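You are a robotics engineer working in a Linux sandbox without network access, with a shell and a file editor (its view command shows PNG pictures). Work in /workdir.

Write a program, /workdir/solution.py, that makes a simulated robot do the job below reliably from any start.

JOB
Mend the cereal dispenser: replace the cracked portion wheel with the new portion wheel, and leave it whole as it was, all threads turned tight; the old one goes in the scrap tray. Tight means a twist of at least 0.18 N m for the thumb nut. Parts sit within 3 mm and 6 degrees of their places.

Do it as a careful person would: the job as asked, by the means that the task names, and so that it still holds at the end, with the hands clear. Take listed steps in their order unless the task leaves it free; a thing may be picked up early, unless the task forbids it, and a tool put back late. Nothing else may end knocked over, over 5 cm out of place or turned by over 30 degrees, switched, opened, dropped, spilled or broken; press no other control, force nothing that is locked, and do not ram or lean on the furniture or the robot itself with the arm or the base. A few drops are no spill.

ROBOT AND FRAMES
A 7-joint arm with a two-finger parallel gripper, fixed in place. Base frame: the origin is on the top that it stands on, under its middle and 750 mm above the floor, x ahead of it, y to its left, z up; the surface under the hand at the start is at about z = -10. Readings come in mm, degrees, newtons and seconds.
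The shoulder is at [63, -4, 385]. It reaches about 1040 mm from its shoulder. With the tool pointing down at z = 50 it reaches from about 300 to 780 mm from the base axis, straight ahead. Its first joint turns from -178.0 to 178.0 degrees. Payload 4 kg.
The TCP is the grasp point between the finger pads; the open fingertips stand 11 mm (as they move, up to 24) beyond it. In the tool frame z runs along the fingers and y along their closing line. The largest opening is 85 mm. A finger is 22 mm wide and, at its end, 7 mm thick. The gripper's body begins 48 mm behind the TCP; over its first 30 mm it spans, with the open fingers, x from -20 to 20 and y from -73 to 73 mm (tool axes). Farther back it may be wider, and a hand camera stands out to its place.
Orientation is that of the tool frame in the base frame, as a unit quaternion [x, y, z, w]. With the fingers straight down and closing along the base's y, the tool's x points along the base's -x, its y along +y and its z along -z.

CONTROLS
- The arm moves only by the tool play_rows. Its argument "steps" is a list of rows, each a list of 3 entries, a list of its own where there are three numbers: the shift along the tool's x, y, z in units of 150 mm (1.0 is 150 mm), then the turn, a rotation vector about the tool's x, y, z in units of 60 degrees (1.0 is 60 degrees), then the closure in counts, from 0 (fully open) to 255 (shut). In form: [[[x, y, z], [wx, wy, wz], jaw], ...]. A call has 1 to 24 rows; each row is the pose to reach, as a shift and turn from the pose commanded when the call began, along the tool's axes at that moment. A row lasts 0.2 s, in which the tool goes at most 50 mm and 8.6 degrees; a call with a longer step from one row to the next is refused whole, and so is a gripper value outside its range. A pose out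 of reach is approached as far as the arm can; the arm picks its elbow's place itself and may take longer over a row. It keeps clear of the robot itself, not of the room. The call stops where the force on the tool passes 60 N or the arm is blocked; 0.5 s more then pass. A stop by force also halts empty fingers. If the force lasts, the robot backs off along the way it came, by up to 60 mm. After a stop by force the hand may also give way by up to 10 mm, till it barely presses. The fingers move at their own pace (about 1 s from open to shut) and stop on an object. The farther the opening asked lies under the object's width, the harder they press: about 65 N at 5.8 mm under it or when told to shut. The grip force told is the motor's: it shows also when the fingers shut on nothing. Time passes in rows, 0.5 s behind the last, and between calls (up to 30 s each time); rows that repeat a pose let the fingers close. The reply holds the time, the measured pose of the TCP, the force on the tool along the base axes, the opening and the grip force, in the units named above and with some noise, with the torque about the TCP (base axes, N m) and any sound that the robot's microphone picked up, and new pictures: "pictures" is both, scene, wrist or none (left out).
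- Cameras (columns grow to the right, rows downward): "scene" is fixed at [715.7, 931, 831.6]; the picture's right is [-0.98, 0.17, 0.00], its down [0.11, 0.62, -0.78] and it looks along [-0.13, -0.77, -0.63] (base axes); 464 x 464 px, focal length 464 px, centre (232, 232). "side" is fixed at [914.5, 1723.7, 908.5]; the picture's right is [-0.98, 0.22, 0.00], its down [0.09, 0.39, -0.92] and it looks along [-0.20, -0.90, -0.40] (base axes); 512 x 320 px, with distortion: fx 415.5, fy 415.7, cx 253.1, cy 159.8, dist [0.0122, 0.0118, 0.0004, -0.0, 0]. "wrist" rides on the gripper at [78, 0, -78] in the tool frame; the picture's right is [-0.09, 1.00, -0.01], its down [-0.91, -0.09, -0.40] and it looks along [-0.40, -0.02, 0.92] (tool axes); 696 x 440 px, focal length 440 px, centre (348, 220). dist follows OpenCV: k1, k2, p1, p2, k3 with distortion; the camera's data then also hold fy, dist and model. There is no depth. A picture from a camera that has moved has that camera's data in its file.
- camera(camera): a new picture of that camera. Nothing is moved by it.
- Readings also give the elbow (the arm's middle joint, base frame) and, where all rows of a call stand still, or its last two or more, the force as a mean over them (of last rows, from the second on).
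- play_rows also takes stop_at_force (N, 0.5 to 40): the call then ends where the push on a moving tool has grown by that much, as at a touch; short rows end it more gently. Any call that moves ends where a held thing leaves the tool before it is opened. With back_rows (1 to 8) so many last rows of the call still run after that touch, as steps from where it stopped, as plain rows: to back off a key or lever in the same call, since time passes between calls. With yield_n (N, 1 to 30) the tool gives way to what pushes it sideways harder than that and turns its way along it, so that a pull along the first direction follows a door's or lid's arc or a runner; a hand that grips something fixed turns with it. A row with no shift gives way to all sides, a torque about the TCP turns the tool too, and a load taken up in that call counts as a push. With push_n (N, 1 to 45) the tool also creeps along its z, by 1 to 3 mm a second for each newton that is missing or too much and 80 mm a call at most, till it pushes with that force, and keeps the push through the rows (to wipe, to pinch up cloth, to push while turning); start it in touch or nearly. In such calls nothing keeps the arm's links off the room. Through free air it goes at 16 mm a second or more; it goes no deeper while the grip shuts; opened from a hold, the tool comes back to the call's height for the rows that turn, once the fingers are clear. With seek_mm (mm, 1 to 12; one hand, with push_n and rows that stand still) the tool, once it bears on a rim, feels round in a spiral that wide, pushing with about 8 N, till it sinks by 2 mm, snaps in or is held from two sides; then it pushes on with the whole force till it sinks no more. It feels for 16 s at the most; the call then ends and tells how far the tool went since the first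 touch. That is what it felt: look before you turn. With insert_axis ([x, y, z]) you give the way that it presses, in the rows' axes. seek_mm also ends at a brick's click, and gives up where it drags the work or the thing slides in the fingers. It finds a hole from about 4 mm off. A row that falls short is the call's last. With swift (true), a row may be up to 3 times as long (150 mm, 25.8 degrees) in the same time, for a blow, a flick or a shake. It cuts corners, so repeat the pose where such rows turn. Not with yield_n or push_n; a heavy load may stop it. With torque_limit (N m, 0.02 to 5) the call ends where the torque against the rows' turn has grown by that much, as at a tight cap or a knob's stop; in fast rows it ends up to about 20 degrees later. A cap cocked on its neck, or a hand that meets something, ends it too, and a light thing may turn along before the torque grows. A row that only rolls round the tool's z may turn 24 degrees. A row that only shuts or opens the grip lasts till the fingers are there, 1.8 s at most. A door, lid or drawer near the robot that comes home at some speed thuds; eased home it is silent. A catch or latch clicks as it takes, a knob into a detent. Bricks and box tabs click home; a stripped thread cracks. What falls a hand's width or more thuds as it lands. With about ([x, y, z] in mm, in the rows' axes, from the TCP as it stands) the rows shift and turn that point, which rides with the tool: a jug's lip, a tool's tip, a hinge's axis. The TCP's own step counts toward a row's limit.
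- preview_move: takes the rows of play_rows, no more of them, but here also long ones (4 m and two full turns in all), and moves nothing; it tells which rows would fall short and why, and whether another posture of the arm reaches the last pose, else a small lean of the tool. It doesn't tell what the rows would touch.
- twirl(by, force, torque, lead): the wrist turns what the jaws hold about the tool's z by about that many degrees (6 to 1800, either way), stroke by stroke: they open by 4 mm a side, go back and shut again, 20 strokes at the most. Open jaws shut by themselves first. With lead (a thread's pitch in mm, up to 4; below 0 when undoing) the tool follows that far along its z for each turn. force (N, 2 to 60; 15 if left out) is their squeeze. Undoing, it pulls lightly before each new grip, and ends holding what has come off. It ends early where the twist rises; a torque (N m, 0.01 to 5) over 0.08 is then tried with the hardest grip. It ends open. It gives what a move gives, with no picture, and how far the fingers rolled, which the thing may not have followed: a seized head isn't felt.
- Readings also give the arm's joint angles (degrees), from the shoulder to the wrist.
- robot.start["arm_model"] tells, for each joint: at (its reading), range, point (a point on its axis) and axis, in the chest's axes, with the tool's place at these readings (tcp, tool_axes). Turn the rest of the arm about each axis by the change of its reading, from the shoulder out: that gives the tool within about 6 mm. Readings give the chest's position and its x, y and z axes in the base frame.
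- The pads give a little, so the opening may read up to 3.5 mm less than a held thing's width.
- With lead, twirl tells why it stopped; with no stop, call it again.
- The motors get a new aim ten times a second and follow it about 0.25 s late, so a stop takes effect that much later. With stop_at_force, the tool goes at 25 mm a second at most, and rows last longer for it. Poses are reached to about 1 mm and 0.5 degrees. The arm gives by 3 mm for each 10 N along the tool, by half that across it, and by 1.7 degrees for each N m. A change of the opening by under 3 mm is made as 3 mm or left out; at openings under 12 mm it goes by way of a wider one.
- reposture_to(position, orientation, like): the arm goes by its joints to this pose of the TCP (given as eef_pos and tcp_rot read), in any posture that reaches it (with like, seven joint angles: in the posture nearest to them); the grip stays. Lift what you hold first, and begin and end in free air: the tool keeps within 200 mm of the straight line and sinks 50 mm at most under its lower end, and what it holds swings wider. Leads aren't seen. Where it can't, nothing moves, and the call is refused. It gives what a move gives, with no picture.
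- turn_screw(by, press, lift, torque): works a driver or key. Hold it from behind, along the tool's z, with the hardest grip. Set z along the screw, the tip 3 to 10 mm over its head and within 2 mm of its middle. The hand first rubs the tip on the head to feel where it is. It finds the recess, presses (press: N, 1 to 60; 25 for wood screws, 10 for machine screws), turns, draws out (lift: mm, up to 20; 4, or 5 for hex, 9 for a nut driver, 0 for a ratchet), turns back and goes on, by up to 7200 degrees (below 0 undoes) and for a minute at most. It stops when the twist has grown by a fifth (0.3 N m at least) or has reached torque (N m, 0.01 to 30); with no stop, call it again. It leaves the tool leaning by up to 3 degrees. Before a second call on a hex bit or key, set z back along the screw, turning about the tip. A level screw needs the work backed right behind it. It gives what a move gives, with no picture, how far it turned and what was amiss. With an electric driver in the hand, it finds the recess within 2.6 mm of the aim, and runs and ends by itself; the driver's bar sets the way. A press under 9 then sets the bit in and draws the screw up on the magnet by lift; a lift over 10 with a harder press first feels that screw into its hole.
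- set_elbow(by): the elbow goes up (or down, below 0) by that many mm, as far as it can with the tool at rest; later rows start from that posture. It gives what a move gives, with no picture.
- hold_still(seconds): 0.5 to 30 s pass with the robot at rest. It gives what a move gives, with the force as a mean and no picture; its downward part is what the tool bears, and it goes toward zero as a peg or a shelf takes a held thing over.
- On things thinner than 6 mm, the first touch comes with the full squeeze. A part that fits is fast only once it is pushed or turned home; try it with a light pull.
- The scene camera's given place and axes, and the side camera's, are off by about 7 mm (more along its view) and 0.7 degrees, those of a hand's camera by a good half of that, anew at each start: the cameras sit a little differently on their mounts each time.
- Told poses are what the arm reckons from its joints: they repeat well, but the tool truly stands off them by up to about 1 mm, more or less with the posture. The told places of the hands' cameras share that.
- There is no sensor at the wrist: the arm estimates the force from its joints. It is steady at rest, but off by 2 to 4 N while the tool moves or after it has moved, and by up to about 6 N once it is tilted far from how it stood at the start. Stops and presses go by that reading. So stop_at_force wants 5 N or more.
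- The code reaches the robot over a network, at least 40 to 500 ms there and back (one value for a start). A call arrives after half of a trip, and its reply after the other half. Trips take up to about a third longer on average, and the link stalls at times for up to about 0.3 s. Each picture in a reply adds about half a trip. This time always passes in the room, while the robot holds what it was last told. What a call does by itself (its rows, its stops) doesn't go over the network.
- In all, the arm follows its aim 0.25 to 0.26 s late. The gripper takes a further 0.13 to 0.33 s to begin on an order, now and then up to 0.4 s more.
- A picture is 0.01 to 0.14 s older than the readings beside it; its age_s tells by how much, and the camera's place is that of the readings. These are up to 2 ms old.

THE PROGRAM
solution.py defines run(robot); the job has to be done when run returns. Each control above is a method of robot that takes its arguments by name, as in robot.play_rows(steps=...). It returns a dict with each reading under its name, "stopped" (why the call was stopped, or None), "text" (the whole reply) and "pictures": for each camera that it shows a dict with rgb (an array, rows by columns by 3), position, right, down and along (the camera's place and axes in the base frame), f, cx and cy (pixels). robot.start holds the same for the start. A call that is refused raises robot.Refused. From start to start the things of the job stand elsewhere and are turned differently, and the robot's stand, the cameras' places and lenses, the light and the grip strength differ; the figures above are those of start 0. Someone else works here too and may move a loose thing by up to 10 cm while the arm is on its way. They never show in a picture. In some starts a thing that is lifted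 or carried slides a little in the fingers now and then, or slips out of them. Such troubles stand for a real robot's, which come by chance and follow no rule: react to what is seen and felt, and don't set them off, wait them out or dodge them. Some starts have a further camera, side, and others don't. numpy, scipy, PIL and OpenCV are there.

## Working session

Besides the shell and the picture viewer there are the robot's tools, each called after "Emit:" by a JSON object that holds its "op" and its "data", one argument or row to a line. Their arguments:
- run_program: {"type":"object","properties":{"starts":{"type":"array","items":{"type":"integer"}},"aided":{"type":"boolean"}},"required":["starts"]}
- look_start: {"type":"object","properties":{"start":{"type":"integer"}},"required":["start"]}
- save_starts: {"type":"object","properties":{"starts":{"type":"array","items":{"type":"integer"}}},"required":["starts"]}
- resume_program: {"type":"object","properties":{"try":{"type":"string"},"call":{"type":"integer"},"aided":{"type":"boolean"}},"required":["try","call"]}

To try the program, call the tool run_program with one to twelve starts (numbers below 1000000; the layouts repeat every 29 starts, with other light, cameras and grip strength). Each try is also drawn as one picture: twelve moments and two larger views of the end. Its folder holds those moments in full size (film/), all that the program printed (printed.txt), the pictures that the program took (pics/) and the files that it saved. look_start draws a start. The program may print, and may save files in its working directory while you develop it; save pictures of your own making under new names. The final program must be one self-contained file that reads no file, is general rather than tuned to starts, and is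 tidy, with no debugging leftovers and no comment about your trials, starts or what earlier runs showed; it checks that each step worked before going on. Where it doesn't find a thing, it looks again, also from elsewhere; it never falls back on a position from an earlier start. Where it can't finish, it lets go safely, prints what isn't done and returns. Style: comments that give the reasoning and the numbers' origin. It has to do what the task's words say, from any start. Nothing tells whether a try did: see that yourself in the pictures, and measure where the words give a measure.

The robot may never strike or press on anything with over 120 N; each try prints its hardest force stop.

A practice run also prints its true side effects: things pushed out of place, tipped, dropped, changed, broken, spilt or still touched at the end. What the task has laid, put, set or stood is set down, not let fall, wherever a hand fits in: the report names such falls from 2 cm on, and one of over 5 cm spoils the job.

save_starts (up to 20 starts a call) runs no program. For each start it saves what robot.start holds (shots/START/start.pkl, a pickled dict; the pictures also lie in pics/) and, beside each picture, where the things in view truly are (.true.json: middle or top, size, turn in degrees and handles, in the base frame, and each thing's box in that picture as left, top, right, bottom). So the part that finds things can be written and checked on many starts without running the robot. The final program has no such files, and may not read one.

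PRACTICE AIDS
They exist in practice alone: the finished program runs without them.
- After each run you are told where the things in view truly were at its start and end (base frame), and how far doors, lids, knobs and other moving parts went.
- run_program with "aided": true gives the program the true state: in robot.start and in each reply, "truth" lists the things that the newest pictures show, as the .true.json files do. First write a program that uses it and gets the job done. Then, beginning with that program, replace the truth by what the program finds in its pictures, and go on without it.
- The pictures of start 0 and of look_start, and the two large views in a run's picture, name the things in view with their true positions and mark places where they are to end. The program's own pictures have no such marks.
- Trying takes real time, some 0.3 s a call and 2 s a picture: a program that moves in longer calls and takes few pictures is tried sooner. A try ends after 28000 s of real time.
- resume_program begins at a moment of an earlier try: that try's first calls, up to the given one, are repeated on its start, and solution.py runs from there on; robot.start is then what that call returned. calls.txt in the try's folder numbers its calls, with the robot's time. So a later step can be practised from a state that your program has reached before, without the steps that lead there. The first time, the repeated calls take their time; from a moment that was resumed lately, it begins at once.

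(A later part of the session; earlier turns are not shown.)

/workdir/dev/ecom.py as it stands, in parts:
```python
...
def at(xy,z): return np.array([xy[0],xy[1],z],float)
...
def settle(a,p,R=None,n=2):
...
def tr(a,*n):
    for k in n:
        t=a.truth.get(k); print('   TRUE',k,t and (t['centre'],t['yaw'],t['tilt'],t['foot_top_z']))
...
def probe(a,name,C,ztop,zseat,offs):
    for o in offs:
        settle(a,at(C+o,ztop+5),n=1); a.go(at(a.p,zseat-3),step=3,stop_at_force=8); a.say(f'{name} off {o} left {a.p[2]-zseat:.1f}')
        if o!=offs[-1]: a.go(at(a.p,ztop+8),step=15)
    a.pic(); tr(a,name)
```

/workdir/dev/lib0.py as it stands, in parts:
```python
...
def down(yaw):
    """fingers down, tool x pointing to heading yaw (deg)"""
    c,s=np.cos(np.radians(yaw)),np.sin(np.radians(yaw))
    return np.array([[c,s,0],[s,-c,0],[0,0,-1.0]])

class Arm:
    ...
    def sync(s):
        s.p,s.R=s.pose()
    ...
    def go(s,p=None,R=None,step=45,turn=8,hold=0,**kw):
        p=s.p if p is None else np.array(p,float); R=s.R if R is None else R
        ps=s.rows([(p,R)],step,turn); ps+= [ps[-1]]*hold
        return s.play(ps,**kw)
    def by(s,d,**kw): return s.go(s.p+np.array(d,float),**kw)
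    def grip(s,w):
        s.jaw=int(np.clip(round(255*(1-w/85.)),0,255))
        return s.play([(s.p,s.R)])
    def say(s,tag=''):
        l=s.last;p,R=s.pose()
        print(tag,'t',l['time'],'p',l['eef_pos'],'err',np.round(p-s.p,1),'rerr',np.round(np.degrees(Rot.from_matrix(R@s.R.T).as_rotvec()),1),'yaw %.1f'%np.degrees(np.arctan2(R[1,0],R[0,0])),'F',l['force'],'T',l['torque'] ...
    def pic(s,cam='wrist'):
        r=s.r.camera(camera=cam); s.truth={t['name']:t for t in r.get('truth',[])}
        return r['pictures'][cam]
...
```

```bash
cd /workdir; cat runs/009*/printed.txt | grep -v 'settle err' | sed 's/ err .* yaw/ yaw/; s/: the force on.*//' | cut -c1-230; tail -2 runs/009*/calls.txt
```

```text
[56.8, 55.2, 67.3, 125.8, -69.6, 53.7, 65.1]
  settle end [-0.7 -0.1 -0.6]
grip t 499.6 p [402.4, 82.0, 49.4] yaw 10.1 F [-0.3, 0.3, 0.7] T [0.0, 0.08, 0.03] w 23.2 g 64.5 stop None ['mean force: [-0.3, 0.34, 0.5]']
   TRUE portion wheel ([556.0, 144.0, 181.0], 101.0, 0, [156.0, 205.0])
  settle end [0.7 0.1 0.3]
portion wheel off (3, 0) left 76.9 t 507.0 p [557.5, 144.9, 211.9] yaw 10.1 F [-0.5, 1.3, 0.9] T [-0.26, 0.04, 0.05] w 23.2 g 64.9 stop stopped in row 5
  settle end [ 0.4 -0.3  0.2]
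portion wheel off (0, 2) left 75.1 t 511.8 p [554.6, 145.4, 210.1] yaw 10.1 F [-0.8, -0.4, 0.0] T [0.02, 0.13, 0.09] w 23.2 g 64.7 stop stopped in row 5
  settle end [ 0.1 -0.1 -0.1]
portion wheel off (-2, 0) left -3.0 t 522.0 p [553.3, 144.0, 133.9] yaw 10.0 F [0.5, 1.7, 4.0] T [-0.2, -0.3, 0.08] w 23.2 g 64.5 stop None []
  settle end [-0.3  0.5 -0.5]
portion wheel off (0, -1.2) left 63.2 t 528.6 p [554.1, 143.6, 198.2] yaw 10.1 F [-1.0, 1.5, 2.3] T [-0.18, 0.09, -0.15] w 23.2 g 64.5 stop stopped in row 9
  settle end [0.3 0.  0.5]
portion wheel off (0, 0) left -3.0 t 539.0 p [554.1, 144.0, 134.1] yaw 9.9 F [-5.7, 3.6, 6.4] T [-0.45, -0.06, 0.09] w 23.2 g 65.2 stop None []
   TRUE portion wheel ([555.0, 144.0, 99.0], 101.0, 0, [75.0, 124.0])
   TRUE portion wheel ([555.0, 144.0, 99.0], 101.0, 0, [75.0, 124.0])
  settle end [ 0.5 -0.4  0.2]
grip t 551.4 p [479.9, -50.6, 21.8] yaw 9.8 F [-0.7, -0.9, -0.1] T [0.09, -0.08, -0.02] w 36.0 g 64.7 stop None ['mean force: [-0.49, -0.45, -0.17]']
   TRUE baffle plate ([559.0, 137.0, 173.0], -142.0, 0, [164.0, 183.0])
  settle end [-0.4  0.6  0.5]
baffle plate off (3, 0) left 0.8 t 560.5 p [557.1, 144.3, 130.8] yaw 9.8 F [-0.4, -0.1, 0.3] T [0.15, 0.06, -0.05] w 36.0 g 64.4 stop stopped in row 12
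  settle end [-0.1  0.2 -0.1]
baffle plate off (0, 2) left 25.1 t 564.4 p [554.6, 146.6, 155.1] yaw 9.6 F [-0.1, 0.3, 0.9] T [0.05, 0.09, 0.1] w 36.0 g 64.5 stop stopped in row 4
  settle end [ 0.1  0.6 -0.1]
baffle plate off (-2, 0) left 25.2 t 569.0 p [553.0, 144.9, 155.2] yaw 9.8 F [-0.7, 1.1, 1.7] T [-0.02, 0.17, 0.09] w 36.0 g 64.7 stop stopped in row 4
  settle end [ 0.  -0.4 -0.1]
baffle plate off (0, -1.2) left 24.9 t 573.5 p [554.1, 143.8, 154.9] yaw 9.8 F [-1.1, 0.3, 2.5] T [-0.02, 0.06, -0.07] w 36.0 g 64.5 stop stopped in row 4
  settle end [ 0.3  0.2 -0.2]
baffle plate off (0, 0) left 0.8 t 579.7 p [554.6, 144.6, 130.8] yaw 9.8 F [0.5, 1.1, 0.4] T [-0.07, 0.04, 0.09] w 36.0 g 64.6 stop stopped in row 11
   TRUE baffle plate ([558.0, 138.0, 109.0], -142.0, 0, [99.0, 118.0])
   TRUE baffle plate ([558.0, 138.0, 109.0], -142.0, 0, [99.0, 118.0])
  settle end [-0.5  0.1  0.5]
grip t 591.7 p [600.3, -49.9, 23.9] yaw 9.6 F [0.2, 1.7, 0.4] T [-0.29, 0.15, -0.07] w 22.4 g 64.8 stop None ['mean force: [0.09, 1.15, -0.11]']
   TRUE cereal stirrer ([547.0, 137.0, 171.0], -143.0, 0, [161.0, 180.0])
  settle end [ 0.2  0.1 -0.1]
cereal stirrer off (3, 0) left 27.4 t 600.9 p [556.4, 144.6, 184.4] yaw 9.8 F [-1.9, 2.1, 1.4] T [-0.32, 0.19, 0.05] w 22.4 g 64.1 stop stopped in row 5
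  settle end [ 0.9  0.2 -0.1]
cereal stirrer off (0, 2) left 0.1 t 607.6 p [554.7, 145.2, 157.1] yaw 9.8 F [-0.8, -1.2, 0.9] T [0.14, -0.05, -0.04] w 22.0 g 64.6 stop stopped in row 13
  settle end [0.  0.8 0.1]
cereal stirrer off (-2, 0) left -3.0 t 614.3 p [554.1, 144.7, 157.0] yaw 9.6 F [3.4, 1.3, 7.2] T [-0.19, 0.24, 0.03] w 22.0 g 64.7 stop None []
  settle end [ 0.6 -0.2 -0.2]
cereal stirrer off (0, -1.2) left -3.0 t 621.1 p [554.8, 144.1, 157.1] yaw 9.8 F [-2.8, 2.3, 7.7] T [-0.02, -0.11, 0.05] w 22.0 g 64.6 stop None []
  settle end [-0.1  0.2  0.7]
cereal stirrer off (0, 0) left -3.0 t 628.5 p [554.8, 144.5, 157.1] yaw 9.6 F [-0.5, 0.8, 6.4] T [-0.25, 0.32, 0.13] w 22.0 g 64.4 stop None []
   TRUE cereal stirrer ([547.0, 139.0, 133.0], -144.0, 0, [124.0, 142.0])
   TRUE cereal stirrer ([547.0, 139.0, 133.0], -144.0, 0, [124.0, 142.0])
  settle end [-0.5  0.2  0.2]
150 34.8 0.1
153 34.8 0.1
156 34.8 0.1
159 31.6 0.0
162 31.6 0.0
165 31.6 0.0
168 30.0 4.3
171 30.0 17.3
174 30.0 19.1
177 29.6 31.3
180 29.6 38.6
183 29.6 50.4
186 29.6 64.5
189 29.6 64.1
grip t 657.1 p [449.8, -162.9, 17.3] yaw 9.8 F [-0.2, -0.1, 1.4] T [0.13, -0.1, 0.1] w 29.6 g 63.9 stop None ['mean force: [-0.24, -0.02, 1.4]']
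   TRUE thumb nut ([555.0, 146.0, 176.0], 37.0, 0, [168.0, 183.0])
  settle end [ 0.1  0.2 -0.2]
thumb nut off (3, 0) left 9.5 t 665.3 p [558.0, 144.6, 179.5] yaw 9.8 F [0.5, -0.1, 1.7] T [0.11, 0.29, 0.09] w 29.6 g 63.5 stop stopped in row 5
  settle end [ 0.2  0.  -0.1]
thumb nut off (0, 2) left 7.1 t 669.0 p [554.4, 144.7, 177.1] yaw 9.6 F [-1.6, -0.3, -0.2] T [0.17, -0.06, -0.05] w 29.6 g 64.1 stop stopped in row 6
  settle end [ 0.   0.1 -0.3]
thumb nut off (-2, 0) left 9.3 t 673.9 p [552.5, 144.1, 179.3] yaw 9.8 F [0.2, -0.9, 1.6] T [0.07, 0.18, -0.07] w 29.6 g 64.3 stop stopped in row 6
  settle end [ 0.1 -0.9  0.1]
thumb nut off (0, -1.2) left 9.4 t 678.7 p [554.5, 142.6, 179.4] yaw 9.8 F [-0.6, 0.7, 1.4] T [-0.1, 0.06, 0.02] w 29.6 g 64.7 stop stopped in row 5
  settle end [-0.1 -0.2 -0.1]
thumb nut off (0, 0) left 7.2 t 683.7 p [554.5, 144.8, 177.2] yaw 9.6 F [-0.5, 1.1, 1.5] T [0.33, 0.11, 0.02] w 29.6 g 64.4 stop stopped in row 6
   TRUE thumb nut ([555.0, 144.0, 158.0], 37.0, 0, [150.0, 166.0])
time: 683.7
eef_pos: [554.5, 144.8, 177.2]
tcp_rot: [0.996, 0.084, 0.001, -0.002]
force: [-0.5, 1.1, 1.5]
torque: [0.33, 0.11, 0.02]
width: 29.6
grasp_force: 64.4
joint angles: [48.5, 54.2, 59.3, 91.6, -50.9, 64.5, 33.5]
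elbow: [294.9, 253.0, 626.0]
joints allow a turn about the tool's z of: [220.0, -230.0]
chest position: [0.1, 0.0, 384.9]
chest axes: [[1.0, 0.0, -0.0001], [0.0, 1.0, 0.0001], [0.0001, -0.0001, 1.0]]
stopped in row 6
315 683.7 s play_rows
316 683.8 s camera
```

```bash
cd /workdir && cat >> dev/ecom.py <<'E'
def roll(a,by,dz=0,turn=23,hold=0,**kw):
    n=int(np.ceil(abs(by)/turn))
    ps=[(a.p+np.array([0,0,dz*i/n]),a.R@Rot.from_euler('z',by*i/n,degrees=True).as_matrix()) for i in range(1,n+1)]
    steps=[[[0,0,-dz*i/n/150],[0,0,by*i/n/60],int(a.jaw)] for i in range(1,n+1)]
    steps+=steps[-1:]*hold
    a.last=a.r.play_rows(steps=steps,**kw)
    if a.last['stopped'] or 'out of reach' in a.last['text']: a.sync()
    else: a.p,a.R=ps[-1]
E
cat > dev/e6.py <<'E'
def run(robot):
    a=Arm(robot,jaw=255); print(a.last['joint angles'])
    def R(by,dz=0,**kw):
        try: roll(a,by,dz,**kw)
        except robot.Refused as e:
            print('refused',e); roll(a,by,0,**kw); a.by([0,0,dz])
        a.say(f'roll {by}'); print('    ',a.last['joint angles'])
    a.by([0,0,-1.0])
    R(135,-135/360*1.25); a.pic(); tr(a,'thumb nut')
    for i in range(6):
        a.grip(39); R(-270); a.grip(27); R(270,-270/360*1.25,torque_limit=0.3); a.pic(); tr(a,'thumb nut')
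E
cat dev/lib0.py dev/ecom.py dev/e6.py > solution.py
```

```text
(no output)
```

Emit:
{"op": "resume_program", "data": {
  "try": "009_start0",
  "call": 315,
  "aided": true
}}

```text
start 0: the program ran to its end; ended at 757 s after 33 calls; force stops 0; side effects: cd nut is still touched; picture: runs/010_start0/film.png
truly, at the start (base frame, mm): portion wheel middle [403.0, 82.0, 15.0], turned 101.0 degrees; baffle plate middle [559.0, 138.0, 109.0], turned -143.0 degrees; cereal stirrer middle [547.0, 139.0, 133.0], turned -143.0 degrees; cereal hopper middle [555.0, 144.0, 155.0], turned -143.0 degrees; hopper lid middle [555.0, 144.0, 215.0], turned -143.0 degrees; thumb nut middle [555.0, 144.0, 150.0], turned -143.0 degrees; cracked portion wheel middle [555.0, 144.0, 99.0], turned -143.0 degrees; scrap top [311.0, -68.0, -5.0], turned -161.0 degrees
truly, at the end (base frame, mm): portion wheel middle [554.0, 144.0, 99.0], turned 101.0 degrees; baffle plate middle [558.0, 138.0, 109.0], turned -142.0 degrees; cereal stirrer middle [547.0, 139.0, 133.0], turned -144.0 degrees; cereal hopper middle [470.0, 328.0, 42.0], turned -142.0 degrees; hopper lid middle [620.0, 379.0, 6.0], turned -143.0 degrees; thumb nut middle [555.0, 144.0, 153.0], turned -55.0 degrees; cracked portion wheel middle [311.0, -68.0, 19.0], turned -142.0 degrees; scrap top [311.0, -68.0, -5.0], turned -161.0 degrees; scrap tray middle [311.0, -68.0, 7.0], turned -161.0 degrees; leaflet middle [915.0, 140.0, 114.0], turned -137.0 degrees
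top None []
     [-17.0, 61.6, -65.7, 89.0, 59.0, 68.9, 85.0]
roll 270 t 712.2 p [554.8, 145.1, 173.1] err [ 0.2  0.3 -0.7] rerr [ 0.2 -0.3  0.4] yaw -125.0 F [-0.1, 2.5, 0.4] T [-0.19, 0.05, -0.12] w 29.6 g 17.5 stop None []
     [48.9, 54.8, 59.9, 92.2, -52.2, 64.3, -100.2]
   TRUE thumb nut ([555.0, 144.0, 156.0], 80.0, 0, [148.0, 163.0])
roll -270 t 718.2 p [555.7, 144.0, 173.8] err [ 1.1 -0.8  0. ] rerr [ 0.2 -0.2  0.3] yaw 145.0 F [-0.5, 1.1, -1.5] T [-0.16, 0.01, 0.0] w 38.8 g 0.1 stop None []
     [-16.1, 60.0, -62.6, 88.9, 56.6, 66.7, 86.6]
roll 270 t 725.3 p [554.5, 144.7, 172.4] err [-0.1 -0.1 -0.4] rerr [ 0.1 -0.3  0.1] yaw -125.2 F [-1.1, 0.2, -0.2] T [-0.05, -0.05, 0.07] w 30.0 g 24.1 stop None []
     [48.2, 54.0, 58.2, 92.3, -50.9, 63.1, -101.2]
   TRUE thumb nut ([555.0, 144.0, 155.0], 174.0, 0, [147.0, 162.0])
roll -270 t 731.4 p [555.5, 144.7, 173.0] err [ 0.9 -0.1  0.2] rerr [ 0.  -0.2  0.3] yaw 145.0 F [-1.2, 0.5, -0.3] T [-0.18, -0.11, -0.02] w 39.2 g 0.0 stop None []
     [-13.3, 55.9, -54.8, 89.1, 50.0, 61.7, 90.6]
roll 270 t 737.0 p [554.8, 145.1, 171.6] err [ 0.2  0.3 -0.3] rerr [ 0.2 -0.2 -0. ] yaw -125.4 F [-3.1, 0.7, 0.4] T [0.15, -0.22, 0.07] w 30.0 g 22.5 stop None []
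     [49.4, 55.8, 61.4, 92.2, -53.6, 65.3, -99.8]
   TRUE thumb nut ([555.0, 144.0, 154.0], -97.0, 0, [146.0, 162.0])
roll -270 t 742.9 p [555.4, 143.9, 172.4] err [ 0.8 -0.9  0.5] rerr [ 0.2 -0.   0.4] yaw 145.1 F [0.6, 0.9, -0.1] T [-0.13, 0.23, -0.24] w 39.2 g 0.1 stop None []
     [-14.6, 57.6, -58.0, 89.0, 52.7, 63.6, 89.1]
roll 270 t 745.8 p [554.5, 143.9, 172.1] err [0. 0. 0.] rerr [0. 0. 0.] yaw 96.6 F [1.2, -0.7, 1.5] T [-0.05, 0.04, -0.07] w 30.0 g 22.1 stop stopped in row 3: the torque grew by the amount asked; the commanded p []
     [1.1, 45.4, -25.1, 89.9, 23.1, 49.5, 61.9]
   TRUE thumb nut ([555.0, 144.0, 154.0], -145.0, 0, [146.0, 161.0])
roll -270 t 751.3 p [554.3, 142.6, 170.6] err [0. 0. 0.] rerr [0. 0. 0.] yaw -113.9 F [0.5, 0.2, 1.0] T [0.02, 0.03, 0.15] w 39.2 g 0.1 stop None ['out of reach, approached as far as the arm can: row 7 (row 7: joint 7 at its end (1 is at the shoulder); short by 2.0 mm and 8.0 degrees)']
     [-18.0, 89.8, -105.0, 88.8, 89.9, 104.9, 175.2]
roll 270 t 757.1 p [555.8, 144.1, 169.6] err [ 1.5  1.5 -0.1] rerr [ 0.3 -0.5  0. ] yaw -23.9 F [1.9, 5.0, -1.2] T [0.08, -0.1, 0.0] w 30.0 g 26.3 stop None []
     [42.8, 49.6, 46.6, 91.9, -41.9, 56.7, -6.4]
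   TRUE thumb nut ([555.0, 144.0, 153.0], -55.0, 0, [145.0, 160.0])
```

```bash
cd /workdir; cat runs/010*/printed.txt | grep -v 'settle err' | sed 's/: the force on.*//' | cut -c1-250; tail -2 runs/010*/calls.txt
```

```text
[48.5, 54.2, 59.3, 91.6, -50.9, 64.5, 33.5]
roll 135 t 687.5 p [554.3, 145.0, 176.6] err [-0.3  0.2  1. ] rerr [-0.6 -0.4  0.3] yaw -125.1 F [-2.7, -0.4, 3.5] T [-0.17, -0.09, -0.14] w 29.6 g 64.0 stop None []
     [55.3, 67.9, 81.8, 92.2, -67.9, 81.0, -91.5]
   TRUE thumb nut ([555.0, 144.0, 158.0], -99.0, 0, [150.0, 165.0])
roll -270 t 693.9 p [555.1, 144.0, 176.1] err [ 0.5 -0.8  0.5] rerr [0.2 0.1 0.1] yaw 144.7 F [-0.9, 0.7, 2.0] T [-0.17, -0.01, 0.09] w 39.6 g 0.0 stop None []
     [-16.6, 60.7, -64.4, 88.7, 57.5, 68.0, 85.8]
roll 270 t 699.8 p [554.9, 145.4, 174.7] err [0.3 0.6 0. ] rerr [ 0.1 -0.1 -0. ] yaw -125.4 F [-2.4, 2.2, 1.5] T [-0.02, -0.23, -0.1] w 29.6 g 17.2 stop None []
     [51.0, 58.0, 66.1, 92.0, -56.7, 68.8, -97.7]
   TRUE thumb nut ([555.0, 144.0, 157.0], -10.0, 0, [149.0, 164.0])
roll -270 t 705.8 p [554.9, 144.4, 174.2] err [ 0.3 -0.4 -0.5] rerr [ 0.1 -0.   0.3] yaw 145.0 F [0.8, 1.3, 0.2] T [-0.23, 0.23, 0.11] w 38.8 g 0.0 stop None []
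     [-17.0, 61.6, -65.7, 89.0, 59.0, 68.9, 85.0]
roll 270 t 712.2 p [554.8, 145.1, 173.1] err [ 0.2  0.3 -0.7] rerr [ 0.2 -0.3  0.4] yaw -125.0 F [-0.1, 2.5, 0.4] T [-0.19, 0.05, -0.12] w 29.6 g 17.5 stop None []
     [48.9, 54.8, 59.9, 92.2, -52.2, 64.3, -100.2]
   TRUE thumb nut ([555.0, 144.0, 156.0], 80.0, 0, [148.0, 163.0])
roll -270 t 718.2 p [555.7, 144.0, 173.8] err [ 1.1 -0.8  0. ] rerr [ 0.2 -0.2  0.3] yaw 145.0 F [-0.5, 1.1, -1.5] T [-0.16, 0.01, 0.0] w 38.8 g 0.1 stop None []
     [-16.1, 60.0, -62.6, 88.9, 56.6, 66.7, 86.6]
roll 270 t 725.3 p [554.5, 144.7, 172.4] err [-0.1 -0.1 -0.4] rerr [ 0.1 -0.3  0.1] yaw -125.2 F [-1.1, 0.2, -0.2] T [-0.05, -0.05, 0.07] w 30.0 g 24.1 stop None []
     [48.2, 54.0, 58.2, 92.3, -50.9, 63.1, -101.2]
   TRUE thumb nut ([555.0, 144.0, 155.0], 174.0, 0, [147.0, 162.0])
roll -270 t 731.4 p [555.5, 144.7, 173.0] err [ 0.9 -0.1  0.2] rerr [ 0.  -0.2  0.3] yaw 145.0 F [-1.2, 0.5, -0.3] T [-0.18, -0.11, -0.02] w 39.2 g 0.0 stop None []
     [-13.3, 55.9, -54.8, 89.1, 50.0, 61.7, 90.6]
roll 270 t 737.0 p [554.8, 145.1, 171.6] err [ 0.2  0.3 -0.3] rerr [ 0.2 -0.2 -0. ] yaw -125.4 F [-3.1, 0.7, 0.4] T [0.15, -0.22, 0.07] w 30.0 g 22.5 stop None []
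     [49.4, 55.8, 61.4, 92.2, -53.6, 65.3, -99.8]
   TRUE thumb nut ([555.0, 144.0, 154.0], -97.0, 0, [146.0, 162.0])
roll -270 t 742.9 p [555.4, 143.9, 172.4] err [ 0.8 -0.9  0.5] rerr [ 0.2 -0.   0.4] yaw 145.1 F [0.6, 0.9, -0.1] T [-0.13, 0.23, -0.24] w 39.2 g 0.1 stop None []
     [-14.6, 57.6, -58.0, 89.0, 52.7, 63.6, 89.1]
roll 270 t 745.8 p [554.5, 143.9, 172.1] err [0. 0. 0.] rerr [0. 0. 0.] yaw 96.6 F [1.2, -0.7, 1.5] T [-0.05, 0.04, -0.07] w 30.0 g 22.1 stop stopped in row 3: the torque grew by the amount asked; the commanded p []
     [1.1, 45.4, -25.1, 89.9, 23.1, 49.5, 61.9]
   TRUE thumb nut ([555.0, 144.0, 154.0], -145.0, 0, [146.0, 161.0])
roll -270 t 751.3 p [554.3, 142.6, 170.6] err [0. 0. 0.] rerr [0. 0. 0.] yaw -113.9 F [0.5, 0.2, 1.0] T [0.02, 0.03, 0.15] w 39.2 g 0.1 stop None ['out of reach, approached as far as the arm can: row 7 (row 7: joint 7 at its end (1 is at the shoulder
     [-18.0, 89.8, -105.0, 88.8, 89.9, 104.9, 175.2]
roll 270 t 757.1 p [555.8, 144.1, 169.6] err [ 1.5  1.5 -0.1] rerr [ 0.3 -0.5  0. ] yaw -23.9 F [1.9, 5.0, -1.2] T [0.08, -0.1, 0.0] w 30.0 g 26.3 stop None []
     [42.8, 49.6, 46.6, 91.9, -41.9, 56.7, -6.4]
   TRUE thumb nut ([555.0, 144.0, 153.0], -55.0, 0, [145.0, 160.0])
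347 757.1 s play_rows
348 757.2 s camera
```

```bash
cd /workdir && cat > dev/e7.py <<'E'
def run(robot):
    a=Arm(robot,jaw=174); print(a.last['joint angles'])
    def R(by,dz=0,**kw):
        roll(a,by,dz,**kw)
        a.say(f'roll {by}')
    a.grip(39); a.go([554.6,144.6,169.6],down(-24))
    R(-169); a.grip(27); R(270,-0.94)
    a.grip(39); R(-270); a.grip(27); R(270,-0.94); a.pic(); tr(a,'thumb nut')
    a.grip(39); R(-270); a.grip(27); R(180,-0.62); a.pic(); tr(a,'thumb nut','cereal stirrer')
    a.grip(39); R(-180); a.grip(0)
    for i in range(34):
        R(8,-0.027,turn=4,hold=3)
        if i%3==2: a.pic(); tr(a,'thumb nut','cereal stirrer','portion wheel')
        if abs(a.last['torque'][2])>2.5 or 'crack' in a.last['text']: break
    a.grip(40); a.say(); a.pic(); tr(a,'thumb nut','cereal stirrer','portion wheel')
E
cat dev/lib0.py dev/ecom.py dev/e7.py > solution.py
```

```text
(no output)
```

Emit:
{"op": "resume_program", "data": {
  "try": "010_start0",
  "call": 347,
  "aided": true
}}

```text
start 0: the program ran to its end; ended at 861 s after 65 calls; force stops 0; side effects: none; picture: runs/011_start0/film.png
truly, at the start (base frame, mm): portion wheel middle [403.0, 82.0, 15.0], turned 101.0 degrees; baffle plate middle [559.0, 138.0, 109.0], turned -143.0 degrees; cereal stirrer middle [547.0, 139.0, 133.0], turned -143.0 degrees; cereal hopper middle [555.0, 144.0, 155.0], turned -143.0 degrees; hopper lid middle [555.0, 144.0, 215.0], turned -143.0 degrees; thumb nut middle [555.0, 144.0, 150.0], turned -143.0 degrees; cracked portion wheel middle [555.0, 144.0, 99.0], turned -143.0 degrees; scrap top [311.0, -68.0, -5.0], turned -161.0 degrees
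truly, at the end (base frame, mm): portion wheel middle [554.0, 144.0, 99.0], turned 101.0 degrees; baffle plate middle [558.0, 138.0, 109.0], turned -142.0 degrees; cereal stirrer middle [547.0, 139.0, 133.0], turned -144.0 degrees; cereal hopper middle [470.0, 328.0, 42.0], turned -142.0 degrees; hopper lid middle [620.0, 379.0, 6.0], turned -143.0 degrees; thumb nut middle [555.0, 144.0, 150.0], turned -171.0 degrees; cracked portion wheel middle [311.0, -68.0, 19.0], turned -142.0 degrees; scrap top [311.0, -68.0, -5.0], turned -161.0 degrees; scrap tray middle [311.0, -68.0, 7.0], turned -161.0 degrees; leaflet middle [915.0, 140.0, 114.0], turned -137.0 degrees
 rerr [-0.   0.   3.6] yaw -67.4 F [3.3, 5.7, 0.5] T [-0.13, 0.01, 1.83] w 30.0 g 64.4 stop None ['mean force: [3.31, 5.49, 0.51]']
   TRUE thumb nut ([555.0, 144.0, 150.0], -172.0, 0, [143.0, 158.0])
   TRUE cereal stirrer ([547.0, 139.0, 133.0], -144.0, 0, [124.0, 142.0])
   TRUE portion wheel ([554.0, 144.0, 99.0], 101.0, 0, [75.0, 124.0])
roll 8 t 847.5 p [554.3, 145.5, 166.2] err [-0.3  0.9 -0.1] rerr [-0.  0.  3.] yaw -76.0 F [4.1, 5.1, 0.7] T [0.01, -0.01, 1.68] w 30.8 g 64.4 stop None ['mean force: [4.36, 5.21, 0.47]']
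roll 8 t 849.2 p [554.2, 147.6, 166.2] err [-0.4  3.  -0.1] rerr [ 0.1 -0.1  3. ] yaw -84.0 F [5.7, 7.1, -0.5] T [0.22, 0.13, 1.23] w 31.2 g 64.6 stop None ['mean force: [5.53, 7.13, -0.4]']
roll 8 t 850.9 p [554.6, 147.3, 166.3] err [0.  2.7 0. ] rerr [ 0.1 -0.1  2. ] yaw -93.0 F [5.1, 7.0, 0.7] T [-0.03, 0.08, 1.09] w 30.4 g 64.4 stop None ['mean force: [5.22, 6.98, 0.65]']
   TRUE thumb nut ([555.0, 144.0, 150.0], -172.0, 0, [143.0, 158.0])
   TRUE cereal stirrer ([547.0, 139.0, 133.0], -144.0, 0, [124.0, 142.0])
   TRUE portion wheel ([554.0, 144.0, 99.0], 101.0, 0, [75.0, 124.0])
roll 8 t 852.9 p [554.4, 145.2, 166.2] err [-0.2  0.6 -0.1] rerr [0.1 0.1 1.7] yaw -101.3 F [5.3, 5.2, 0.1] T [-0.04, 0.28, 0.92] w 29.6 g 64.9 stop None ['mean force: [5.19, 5.1, 0.23]']
roll 8 t 854.5 p [554.4, 144.6, 166.2] err [-0.2  0.  -0. ] rerr [-0.2  0.1  3. ] yaw -108.0 F [4.0, 4.6, -0.2] T [-0.2, 0.13, 1.65] w 29.6 g 64.2 stop None ['mean force: [4.05, 4.51, -0.09]']
roll 8 t 856.2 p [554.7, 145.6, 166.3] err [0.1 1.  0.1] rerr [-0.   0.3  3.4] yaw -115.6 F [3.9, 1.8, 1.1] T [0.12, -0.01, 1.65] w 30.4 g 65.1 stop None ['mean force: [4.17, 1.9, 0.91]']
   TRUE thumb nut ([555.0, 144.0, 150.0], -172.0, 0, [143.0, 158.0])
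   TRUE cereal stirrer ([547.0, 139.0, 133.0], -144.0, 0, [124.0, 142.0])
   TRUE portion wheel ([554.0, 144.0, 99.0], 101.0, 0, [75.0, 124.0])
roll 8 t 858.2 p [553.9, 144.0, 166.0] err [-0.7 -0.6 -0.2] rerr [-0.2  0.2  2.8] yaw -124.2 F [1.9, 2.4, -1.1] T [-0.13, -0.04, 1.52] w 31.2 g 64.5 stop None ['mean force: [2.08, 2.7, -0.9]']
 t 860.2 p [552.7, 143.1, 167.0] err [-1.9 -1.5  0.8] rerr [-0.2  0.2  0.3] yaw -126.7 F [-0.7, 1.5, 0.5] T [-0.11, 0.03, 0.05] w 40.4 g 0.1 stop None ['mean force: [0.41, 1.52, -0.42]']
   TRUE thumb nut ([555.0, 144.0, 150.0], -171.0, 0, [143.0, 158.0])
   TRUE cereal stirrer ([547.0, 139.0, 133.0], -144.0, 0, [124.0, 142.0])
   TRUE portion wheel ([554.0, 144.0, 99.0], 101.0, 0, [75.0, 124.0])
```

```bash
cd /workdir; cat runs/011*/printed.txt | sed 's/: the force on.*//; s/ p \[[^]]*\]//; s/.mean force[^]]*\]//' | cut -c1-200 | awk '/TRUE/{printf "%s",$0; next}{printf "\n%s",$0}'; tail -2 runs/011*/calls.txt
```

```text
[42.8, 49.6, 46.6, 91.9, -41.9, 56.7, -6.4]
roll -169 t 763.3 err [-1.8 -1.9  0.4] rerr [-0.1  0.3  0.4] yaw 145.4 F [-1.1, 1.8, -1.2] T [-0.31, -0.07, -0.11] w 39.2 g 0.0 stop None []
roll 270 t 768.9 err [-0.5 -0.2  0.8] rerr [ 0.2 -0.3  0.4] yaw -124.6 F [1.5, 4.3, 0.4] T [-0.1, -0.15, 0.06] w 29.6 g 15.8 stop None []
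roll -270 t 774.6 err [-1.7 -1.4  0.4] rerr [-0.   0.4  0.4] yaw 145.4 F [-1.5, -0.2, 0.8] T [-0.01, -0.16, -0.27] w 38.8 g 0.0 stop None []
roll 270 t 780.8 err [-0.5 -0.4  0.7] rerr [ 0.  -0.3  0.3] yaw -124.7 F [0.7, 3.3, 0.4] T [-0.12, -0.11, -0.03] w 30.0 g 23.8 stop None []   TRUE thumb nut ([555.0, 144.0, 151.0], 130.0, 0, [144.0, 159.0])
roll -270 t 787.4 err [-3.  -1.1  0.3] rerr [-0.3  0.3 -0. ] yaw 145.0 F [-1.7, 1.8, 0.9] T [-0.41, -0.1, 0.06] w 39.2 g 0.0 stop None []
roll 180 t 791.5 err [ 0.7 -0.7  0.5] rerr [ 0.2 -0.4  0.4] yaw -34.6 F [5.9, 2.0, -1.1] T [-0.12, -0.13, 0.04] w 30.4 g 22.2 stop None []   TRUE thumb nut ([554.0, 144.0, 151.0], -49.0, 0, [143.0, 158.0])   TRUE cereal stirrer ([547.0, 139.0, 133.0], -144.0, 0, [124.0, 142.0])
roll -180 t 796.4 err [-1.9 -2.2  0.5] rerr [-0.1  0.3  0.3] yaw 145.3 F [-0.4, 1.6, 1.4] T [-0.27, -0.01, 0.07] w 39.2 g 0.1 stop None []
roll 8 t 799.5 err [-0.8  1.2  0.7] rerr [0.2 0.2 0.3] yaw 137.3 F [1.7, 3.2, 0.8] T [-0.2, -0.04, 0.07] w 30.4 g 64.5 stop None [']
roll 8 t 801.2 err [-0.7  1.3  0.8] rerr [ 0.1 -0.   0.6] yaw 129.6 F [4.8, 3.9, 0.9] T [0.01, -0.02, 0.18] w 30.4 g 65.0 stop None [']
roll 8 t 802.9 err [-0.6  1.4  0.7] rerr [0.1 0.1 0.2] yaw 121.2 F [4.5, 4.8, -0.8] T [0.03, -0.15, 0.04] w 30.4 g 64.9 stop None [']   TRUE thumb nut ([555.0, 144.0, 151.0], -71.0, 0, [143.0, 158.0])   TRUE cereal stirrer ([547.0, 139.0, 133.0], -144.0, 0, [124.0, 142.0])   TRUE portion wheel ([554.0, 144.0, 99.0], 101.0, 0, [75.0, 124.0])
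roll 8 t 804.9 err [-0.5  1.5  0.7] rerr [ 0.1 -0.1  0.1] yaw 113.1 F [4.9, 5.3, 0.6] T [0.1, 0.0, -0.07] w 30.4 g 65.3 stop None [']
roll 8 t 806.5 err [-0.3  1.5  0.5] rerr [0.1 0.1 0.5] yaw 105.5 F [4.2, 4.3, -0.7] T [0.04, -0.3, 0.1] w 30.4 g 65.2 stop None [']
roll 8 t 808.2 err [-0.1  1.5  0.6] rerr [0.2 0.  0.5] yaw 97.5 F [3.7, 4.2, 0.2] T [0.13, -0.43, 0.09] w 30.4 g 64.6 stop None [']   TRUE thumb nut ([554.0, 144.0, 150.0], -95.0, 0, [143.0, 158.0])   TRUE cereal stirrer ([547.0, 139.0, 133.0], -144.0, 0, [124.0, 142.0])   TRUE portion wheel ([554.0, 144.0, 99.0], 101.0, 0, [75.0, 124.0])
roll 8 t 810.2 err [0.  1.5 0.6] rerr [ 0.2 -0.   0.1] yaw 89.1 F [5.5, 5.2, -1.0] T [-0.11, 0.23, -0.11] w 30.4 g 64.8 stop None [']
roll 8 t 811.9 err [0.2 1.5 0.5] rerr [0.1 0.1 0.4] yaw 81.4 F [4.7, 3.8, 0.7] T [0.11, 0.16, -0.1] w 30.4 g 64.7 stop None [']
roll 8 t 813.6 err [0.1 1.5 0.4] rerr [-0.   0.   0.5] yaw 73.5 F [3.5, 4.1, 1.1] T [-0.04, -0.11, 0.17] w 30.4 g 64.7 stop None [']   TRUE thumb nut ([555.0, 144.0, 150.0], -119.0, 0, [143.0, 158.0])   TRUE cereal stirrer ([547.0, 139.0, 133.0], -144.0, 0, [124.0, 142.0])   TRUE portion wheel ([554.0, 144.0, 99.0], 101.0, 0, [75.0, 124.0])
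roll 8 t 815.5 err [0.2 1.3 0.5] rerr [ 0.1 -0.2  0.4] yaw 65.4 F [5.5, 5.6, 1.4] T [-0.24, -0.13, -0.14] w 30.4 g 64.9 stop None [']
roll 8 t 817.2 err [0.3 1.3 0.4] rerr [ 0.1 -0.2  0.1] yaw 57.1 F [5.2, 3.4, -1.1] T [0.12, -0.23, -0.06] w 30.4 g 65.0 stop None [']
roll 8 t 818.9 err [0.4 1.2 0.4] rerr [ 0.1 -0.2  0.3] yaw 49.3 F [5.3, 3.3, 0.0] T [0.26, -0.25, 0.19] w 30.4 g 64.7 stop None [']   TRUE thumb nut ([554.0, 144.0, 150.0], -144.0, 0, [143.0, 158.0])   TRUE cereal stirrer ([547.0, 139.0, 133.0], -144.0, 0, [124.0, 142.0])   TRUE portion wheel ([554.0, 144.0, 99.0], 101.0, 0, [75.0, 124.0])
roll 8 t 820.9 err [0.5 1.1 0.4] rerr [-0.  -0.3  0.6] yaw 41.6 F [5.7, 4.8, -0.6] T [-0.18, -0.1, 0.04] w 30.4 g 64.9 stop None [']
roll 8 t 822.5 err [0.6 1.  0.4] rerr [ 0.1 -0.3  0.2] yaw 33.2 F [6.2, 5.9, -0.1] T [-0.2, -0.18, -0.09] w 30.4 g 64.5 stop None [']
roll 8 t 824.2 err [0.7 0.7 0.4] rerr [-0.  -0.5  0.2] yaw 25.2 F [8.1, 7.8, 0.8] T [-0.79, 0.18, 0.26] w 30.4 g 64.6 stop None [']   TRUE thumb nut ([554.0, 144.0, 150.0], -168.0, 0, [143.0, 158.0])   TRUE cereal stirrer ([547.0, 139.0, 133.0], -144.0, 0, [124.0, 142.0])   TRUE portion wheel ([554.0, 144.0, 99.0], 101.0, 0, [75.0, 124.0])
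roll 8 t 826.2 err [0.6 0.6 0.4] rerr [ 0.1 -0.5  3.7] yaw 20.7 F [7.6, 2.5, -1.3] T [-0.19, 0.12, 1.68] w 30.4 g 64.4 stop None [']
roll 8 t 827.9 err [ 0.1  0.3 -0.2] rerr [ 0.4 -0.2  3. ] yaw 12.0 F [7.4, 0.9, 0.9] T [0.19, 0.14, 1.57] w 31.2 g 65.1 stop None [']
roll 8 t 829.6 err [-1.9  0.3 -0.3] rerr [0.3 0.1 2.4] yaw 3.4 F [1.8, 0.8, 1.1] T [0.18, -0.05, 1.26] w 30.8 g 64.7 stop None [']   TRUE thumb nut ([555.0, 144.0, 150.0], -172.0, 0, [143.0, 158.0])   TRUE cereal stirrer ([547.0, 139.0, 133.0], -144.0, 0, [124.0, 142.0])   TRUE portion wheel ([554.0, 144.0, 99.0], 101.0, 0, [75.0, 124.0])
roll 8 t 831.5 err [-3.5  0.8 -0.1] rerr [0.  0.3 2. ] yaw -5.0 F [-0.9, 3.4, -0.5] T [0.31, 0.25, 0.98] w 30.4 g 64.7 stop None [']
roll 8 t 833.2 err [-4.9  1.6 -0.1] rerr [0.1 0.6 1.9] yaw -13.1 F [-3.7, 4.4, -0.7] T [0.17, 0.19, 0.91] w 29.6 g 64.7 stop None [']
roll 8 t 834.9 err [-4.6  2.  -0. ] rerr [0.1 0.6 3.8] yaw -19.2 F [-1.8, 5.2, 0.3] T [-0.04, 0.3, 1.93] w 29.6 g 64.6 stop None [']   TRUE thumb nut ([555.0, 144.0, 150.0], -172.0, 0, [143.0, 158.0])   TRUE cereal stirrer ([547.0, 139.0, 133.0], -144.0, 0, [124.0, 142.0])   TRUE portion wheel ([554.0, 144.0, 99.0], 101.0, 0, [75.0, 124.0])
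roll 8 t 836.9 err [-5.1  3.  -0.2] rerr [0.  0.6 3.5] yaw -27.5 F [-4.2, 5.0, 0.7] T [0.1, 0.17, 1.66] w 30.8 g 64.7 stop None [']
roll 8 t 838.5 err [-3.   2.5 -0.5] rerr [-0.1  0.1  3.1] yaw -35.9 F [-0.3, 5.5, 0.0] T [-0.22, 0.11, 1.57] w 31.2 g 65.2 stop None [']
roll 8 t 840.2 err [-3.9  4.  -0.4] rerr [0.3 0.4 2.6] yaw -44.4 F [-2.3, 7.6, -0.2] T [0.16, 0.2, 1.35] w 30.8 g 64.9 stop None [']   TRUE thumb nut ([555.0, 144.0, 150.0], -172.0, 0, [143.0, 158.0])   TRUE cereal stirrer ([547.0, 139.0, 133.0], -144.0, 0, [124.0, 142.0])   TRUE portion wheel ([554.0, 144.0, 99.0], 101.0, 0, [75.0, 124.0])
roll 8 t 842.2 err [-2.1  3.2 -0.3] rerr [0.4 0.2 1.9] yaw -53.1 F [0.1, 6.5, -1.0] T [0.45, -0.12, 1.12] w 30.0 g 64.4 stop None [']
roll 8 t 843.9 err [-1.8  3.5 -0.2] rerr [0.2 0.1 3.1] yaw -59.9 F [2.1, 5.6, -0.6] T [0.15, 0.08, 1.24] w 29.6 g 65.1 stop None [']
roll 8 t 845.5 err [-1.1  2.5  0. ] rerr [-0.   0.   3.6] yaw -67.4 F [3.3, 5.7, 0.5] T [-0.13, 0.01, 1.83] w 30.0 g 64.4 stop None [']   TRUE thumb nut ([555.0, 144.0, 150.0], -172.0, 0, [143.0, 158.0])   TRUE cereal stirrer ([547.0, 139.0, 133.0], -144.0, 0, [124.0, 142.0])   TRUE portion wheel ([554.0, 144.0, 99.0], 101.0, 0, [75.0, 124.0])
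roll 8 t 847.5 err [-0.3  0.9 -0.1] rerr [-0.  0.  3.] yaw -76.0 F [4.1, 5.1, 0.7] T [0.01, -0.01, 1.68] w 30.8 g 64.4 stop None [']
roll 8 t 849.2 err [-0.4  3.  -0.1] rerr [ 0.1 -0.1  3. ] yaw -84.0 F [5.7, 7.1, -0.5] T [0.22, 0.13, 1.23] w 31.2 g 64.6 stop None [']
roll 8 t 850.9 err [0.  2.7 0. ] rerr [ 0.1 -0.1  2. ] yaw -93.0 F [5.1, 7.0, 0.7] T [-0.03, 0.08, 1.09] w 30.4 g 64.4 stop None [']   TRUE thumb nut ([555.0, 144.0, 150.0], -172.0, 0, [143.0, 158.0])   TRUE cereal stirrer ([547.0, 139.0, 133.0], -144.0, 0, [124.0, 142.0])   TRUE portion wheel ([554.0, 144.0, 99.0], 101.0, 0, [75.0, 124.0])
roll 8 t 852.9 err [-0.2  0.6 -0.1] rerr [0.1 0.1 1.7] yaw -101.3 F [5.3, 5.2, 0.1] T [-0.04, 0.28, 0.92] w 29.6 g 64.9 stop None [']
roll 8 t 854.5 err [-0.2  0.  -0. ] rerr [-0.2  0.1  3. ] yaw -108.0 F [4.0, 4.6, -0.2] T [-0.2, 0.13, 1.65] w 29.6 g 64.2 stop None [']
roll 8 t 856.2 err [0.1 1.  0.1] rerr [-0.   0.3  3.4] yaw -115.6 F [3.9, 1.8, 1.1] T [0.12, -0.01, 1.65] w 30.4 g 65.1 stop None [']   TRUE thumb nut ([555.0, 144.0, 150.0], -172.0, 0, [143.0, 158.0])   TRUE cereal stirrer ([547.0, 139.0, 133.0], -144.0, 0, [124.0, 142.0])   TRUE portion wheel ([554.0, 144.0, 99.0], 101.0, 0, [75.0, 124.0])
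roll 8 t 858.2 err [-0.7 -0.6 -0.2] rerr [-0.2  0.2  2.8] yaw -124.2 F [1.9, 2.4, -1.1] T [-0.13, -0.04, 1.52] w 31.2 g 64.5 stop None [']
 t 860.2 err [-1.9 -1.5  0.8] rerr [-0.2  0.2  0.3] yaw -126.7 F [-0.7, 1.5, 0.5] T [-0.11, 0.03, 0.05] w 40.4 g 0.1 stop None [']   TRUE thumb nut ([555.0, 144.0, 150.0], -171.0, 0, [143.0, 158.0])   TRUE cereal stirrer ([547.0, 139.0, 133.0], -144.0, 0, [124.0, 142.0])   TRUE portion wheel ([554.0, 144.0, 99.0], 101.0, 0, [75.0, 124.0])411 860.2 s play_rows
412 860.4 s camera
```

```bash
cd /workdir && cat > dev/e8.py <<'E'
def run(robot):
    a=Arm(robot,jaw=135); print(a.last['joint angles']); R=down(10)
    C=np.array([554.6,144.0])
    a.go(at(C,260)); a.go(R=R); a.say(); print(a.last['joint angles'],a.last['elbow'])
    a.last=robot.set_elbow(by=300); a.say('elbow'); print(a.last['joint angles'],a.last['elbow'])
    B=(480,271.3); off=R[:2,1]*57.7
    a.go(at(B,260)); a.grip(30); settle(a,at(B,92)); a.pic(); a.grip(0); a.say('grip'); a.go(at(B,275)); a.go(at(C+off,275),hold=1); a.go(at(C+off,225),hold=1); a.pic(); tr(a,'cereal hopper')
    probe(a,'cereal hopper',C+off,205+8,205,[(3,0),(0,3),(-3,0),(0,-3),(1.5,0),(0,1.5),(-1.5,0),(0,-1.5),(0,0)])
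    a.go(at(a.p,220)); settle(a,at(C+off+[2.5,2.5],216)); 
    a.last=robot.play_rows(steps=[[[0,0,0],[0,0,0],255]]*5,push_n=8,seek_mm=5); a.sync(); a.say('seek'); print(a.last['stopped']); a.pic(); tr(a,'cereal hopper')
    a.grip(30); a.go(at(a.p,280)); a.go(at(C,280),hold=1); a.pic(); tr(a,'cereal hopper')
    B=(620,379.8)
    a.go(at(B,280)); a.grip(50); settle(a,at(B,33)); a.grip(0); a.say('grip'); a.go(at(B,265)); a.go(at(C,265),hold=1); a.pic(); tr(a,'hopper lid')
    probe(a,'hopper lid',C,241.5+8,241.5,[(3,0),(0,3),(-3,0),(0,-3),(1.5,0),(0,1.5),(-1.5,0),(0,-1.5),(0,0)])
    a.go(at(a.p,258)); settle(a,at(C+[2.5,2.5],252)); 
    a.last=robot.play_rows(steps=[[[0,0,0],[0,0,0],255]]*5,push_n=8,seek_mm=5); a.sync(); a.say('seek'); print(a.last['stopped']); a.pic(); tr(a,'cereal hopper','hopper lid')
    a.grip(50); a.go(at(C,300),hold=1); a.pic(); tr(a,'hopper lid','cereal hopper')
    print(robot.preview_move(steps=[[[3,0,0],[0,0,0],0]]))
E
cat dev/lib0.py dev/ecom.py dev/e8.py > solution.py
```

```text
(no output)
```

Emit:
{"op": "resume_program", "data": {
  "try": "011_start0",
  "call": 411,
  "aided": true
}}

```text
start 0: the program crashed; ended at 996 s after 108 calls; force stops 0; side effects: cd lid is still touched; picture: runs/012_start0/film.png
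truly, at the start (base frame, mm): portion wheel middle [403.0, 82.0, 15.0], turned 101.0 degrees; baffle plate middle [559.0, 138.0, 109.0], turned -143.0 degrees; cereal stirrer middle [547.0, 139.0, 133.0], turned -143.0 degrees; cereal hopper middle [555.0, 144.0, 155.0], turned -143.0 degrees; hopper lid middle [555.0, 144.0, 215.0], turned -143.0 degrees; thumb nut middle [555.0, 144.0, 150.0], turned -143.0 degrees; cracked portion wheel middle [555.0, 144.0, 99.0], turned -143.0 degrees; scrap top [311.0, -68.0, -5.0], turned -161.0 degrees
truly, at the end (base frame, mm): portion wheel middle [554.0, 145.0, 99.0], turned 100.0 degrees; baffle plate middle [559.0, 139.0, 109.0], turned -142.0 degrees; cereal stirrer middle [546.0, 140.0, 133.0], turned -152.0 degrees; cereal hopper middle [530.0, 132.0, 157.0], turned -113.0 degrees; hopper lid middle [558.0, 147.0, 230.0], turned -142.0 degrees; thumb nut middle [555.0, 144.0, 150.0], turned -171.0 degrees; cracked portion wheel middle [311.0, -68.0, 19.0], turned -142.0 degrees; scrap top [311.0, -68.0, -5.0], turned -161.0 degrees; leaflet middle [915.0, 140.0, 114.0], turned -137.0 degrees; scrap tray middle [311.0, -68.0, 7.0], turned -161.0 degrees
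.35, 0.08, 0.04] w 24.4 g 64.5 stop stopped in row 4: the force on the tool changed by as much as was aske []
  settle err [-0.8 -0.5  2.3] [-0.21 -0.25  0.11]
  settle end [ 0.  -0.1  2.3]
hopper lid off (0, 1.5) left 15.7 t 978.4 p [554.2, 145.8, 257.2] err [0. 0. 0.] rerr [0. 0. 0.] yaw 10.6 F [0.0, 1.1, 0.8] T [-0.2, 0.17, 0.04] w 24.4 g 65.0 stop stopped in row 4: the force on the tool changed by as much as was aske []
  settle err [0.  0.6 2.3] [ 0.03 -0.34 -0.  ]
  settle end [0.  0.2 2.2]
hopper lid off (-1.5, 0) left 15.3 t 982.8 p [553.0, 144.2, 256.8] err [0. 0. 0.] rerr [0. 0. 0.] yaw 10.6 F [-1.2, 1.1, 0.5] T [-0.08, -0.08, -0.06] w 24.4 g 65.0 stop stopped in row 3: the force on the tool changed by as much as was aske []
  settle err [-0.1  0.   2.3] [0.54 0.39 0.01]
  settle end [0.4 0.1 2.3]
hopper lid off (0, -1.5) left 15.3 t 987.2 p [555.0, 142.4, 256.8] err [0. 0. 0.] rerr [0. 0. 0.] yaw 10.5 F [-1.4, 1.4, 0.7] T [-0.28, -0.03, -0.05] w 24.4 g 64.4 stop stopped in row 3: the force on the tool changed by as much as was aske []
  settle err [-0.2 -0.6  2.1] [-0.21 -0.25 -0.  ]
  settle end [1.  0.  2.4]
hopper lid off (0, 0) left 15.4 t 991.6 p [555.4, 144.3, 256.9] err [0. 0. 0.] rerr [0. 0. 0.] yaw 10.7 F [0.3, 0.6, 0.2] T [-0.14, 0.06, -0.06] w 24.4 g 64.8 stop stopped in row 3: the force on the tool changed by as much as was aske []
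   TRUE hopper lid ([556.0, 144.0, 230.0], -142.0, 1, [213.0, 247.0])
  settle err [ 0.9 -0.4  5. ] [-0.12  0.1  -0.11]
  settle err [0.9 0.  5. ] [-0.11 -0.01 -0.11]
SHORT t 996.0 p [558.0, 146.7, 257.0] err [ 2.7 -0.2 15. ] rerr [-0.2 -0.1 -0.1] yaw 10.6 F [-3.4, -0.7, 22.7] T [-0.52, -0.11, -0.09] w 24.4 g 64.6 stop None []
Traceback (most recent call last):
  File "solution.py", line 116, in run
    a.go(at(a.p,258)); settle(a,at(C+[2.5,2.5],252));
                       ~~~~~~^^^^^^^^^^^^^^^^^^^^^^^
  File "solution.py", line 81, in settle
    a.go(a.p+p-q,hold=1)
    ~~~~^^^^^^^^^^^^^^^^
  File "solution.py", line 42, in go
    return s.play(ps,**kw)
           ~~~~~~^^^^^^^^^
  File "solution.py", line 37, in play
    if 'push_n' not in kw and 'yield_n' not in kw: raise SystemError('short')
                                                   ^^^^^^^^^^^^^^^^^^^^^^^^^^
SystemError: short
```

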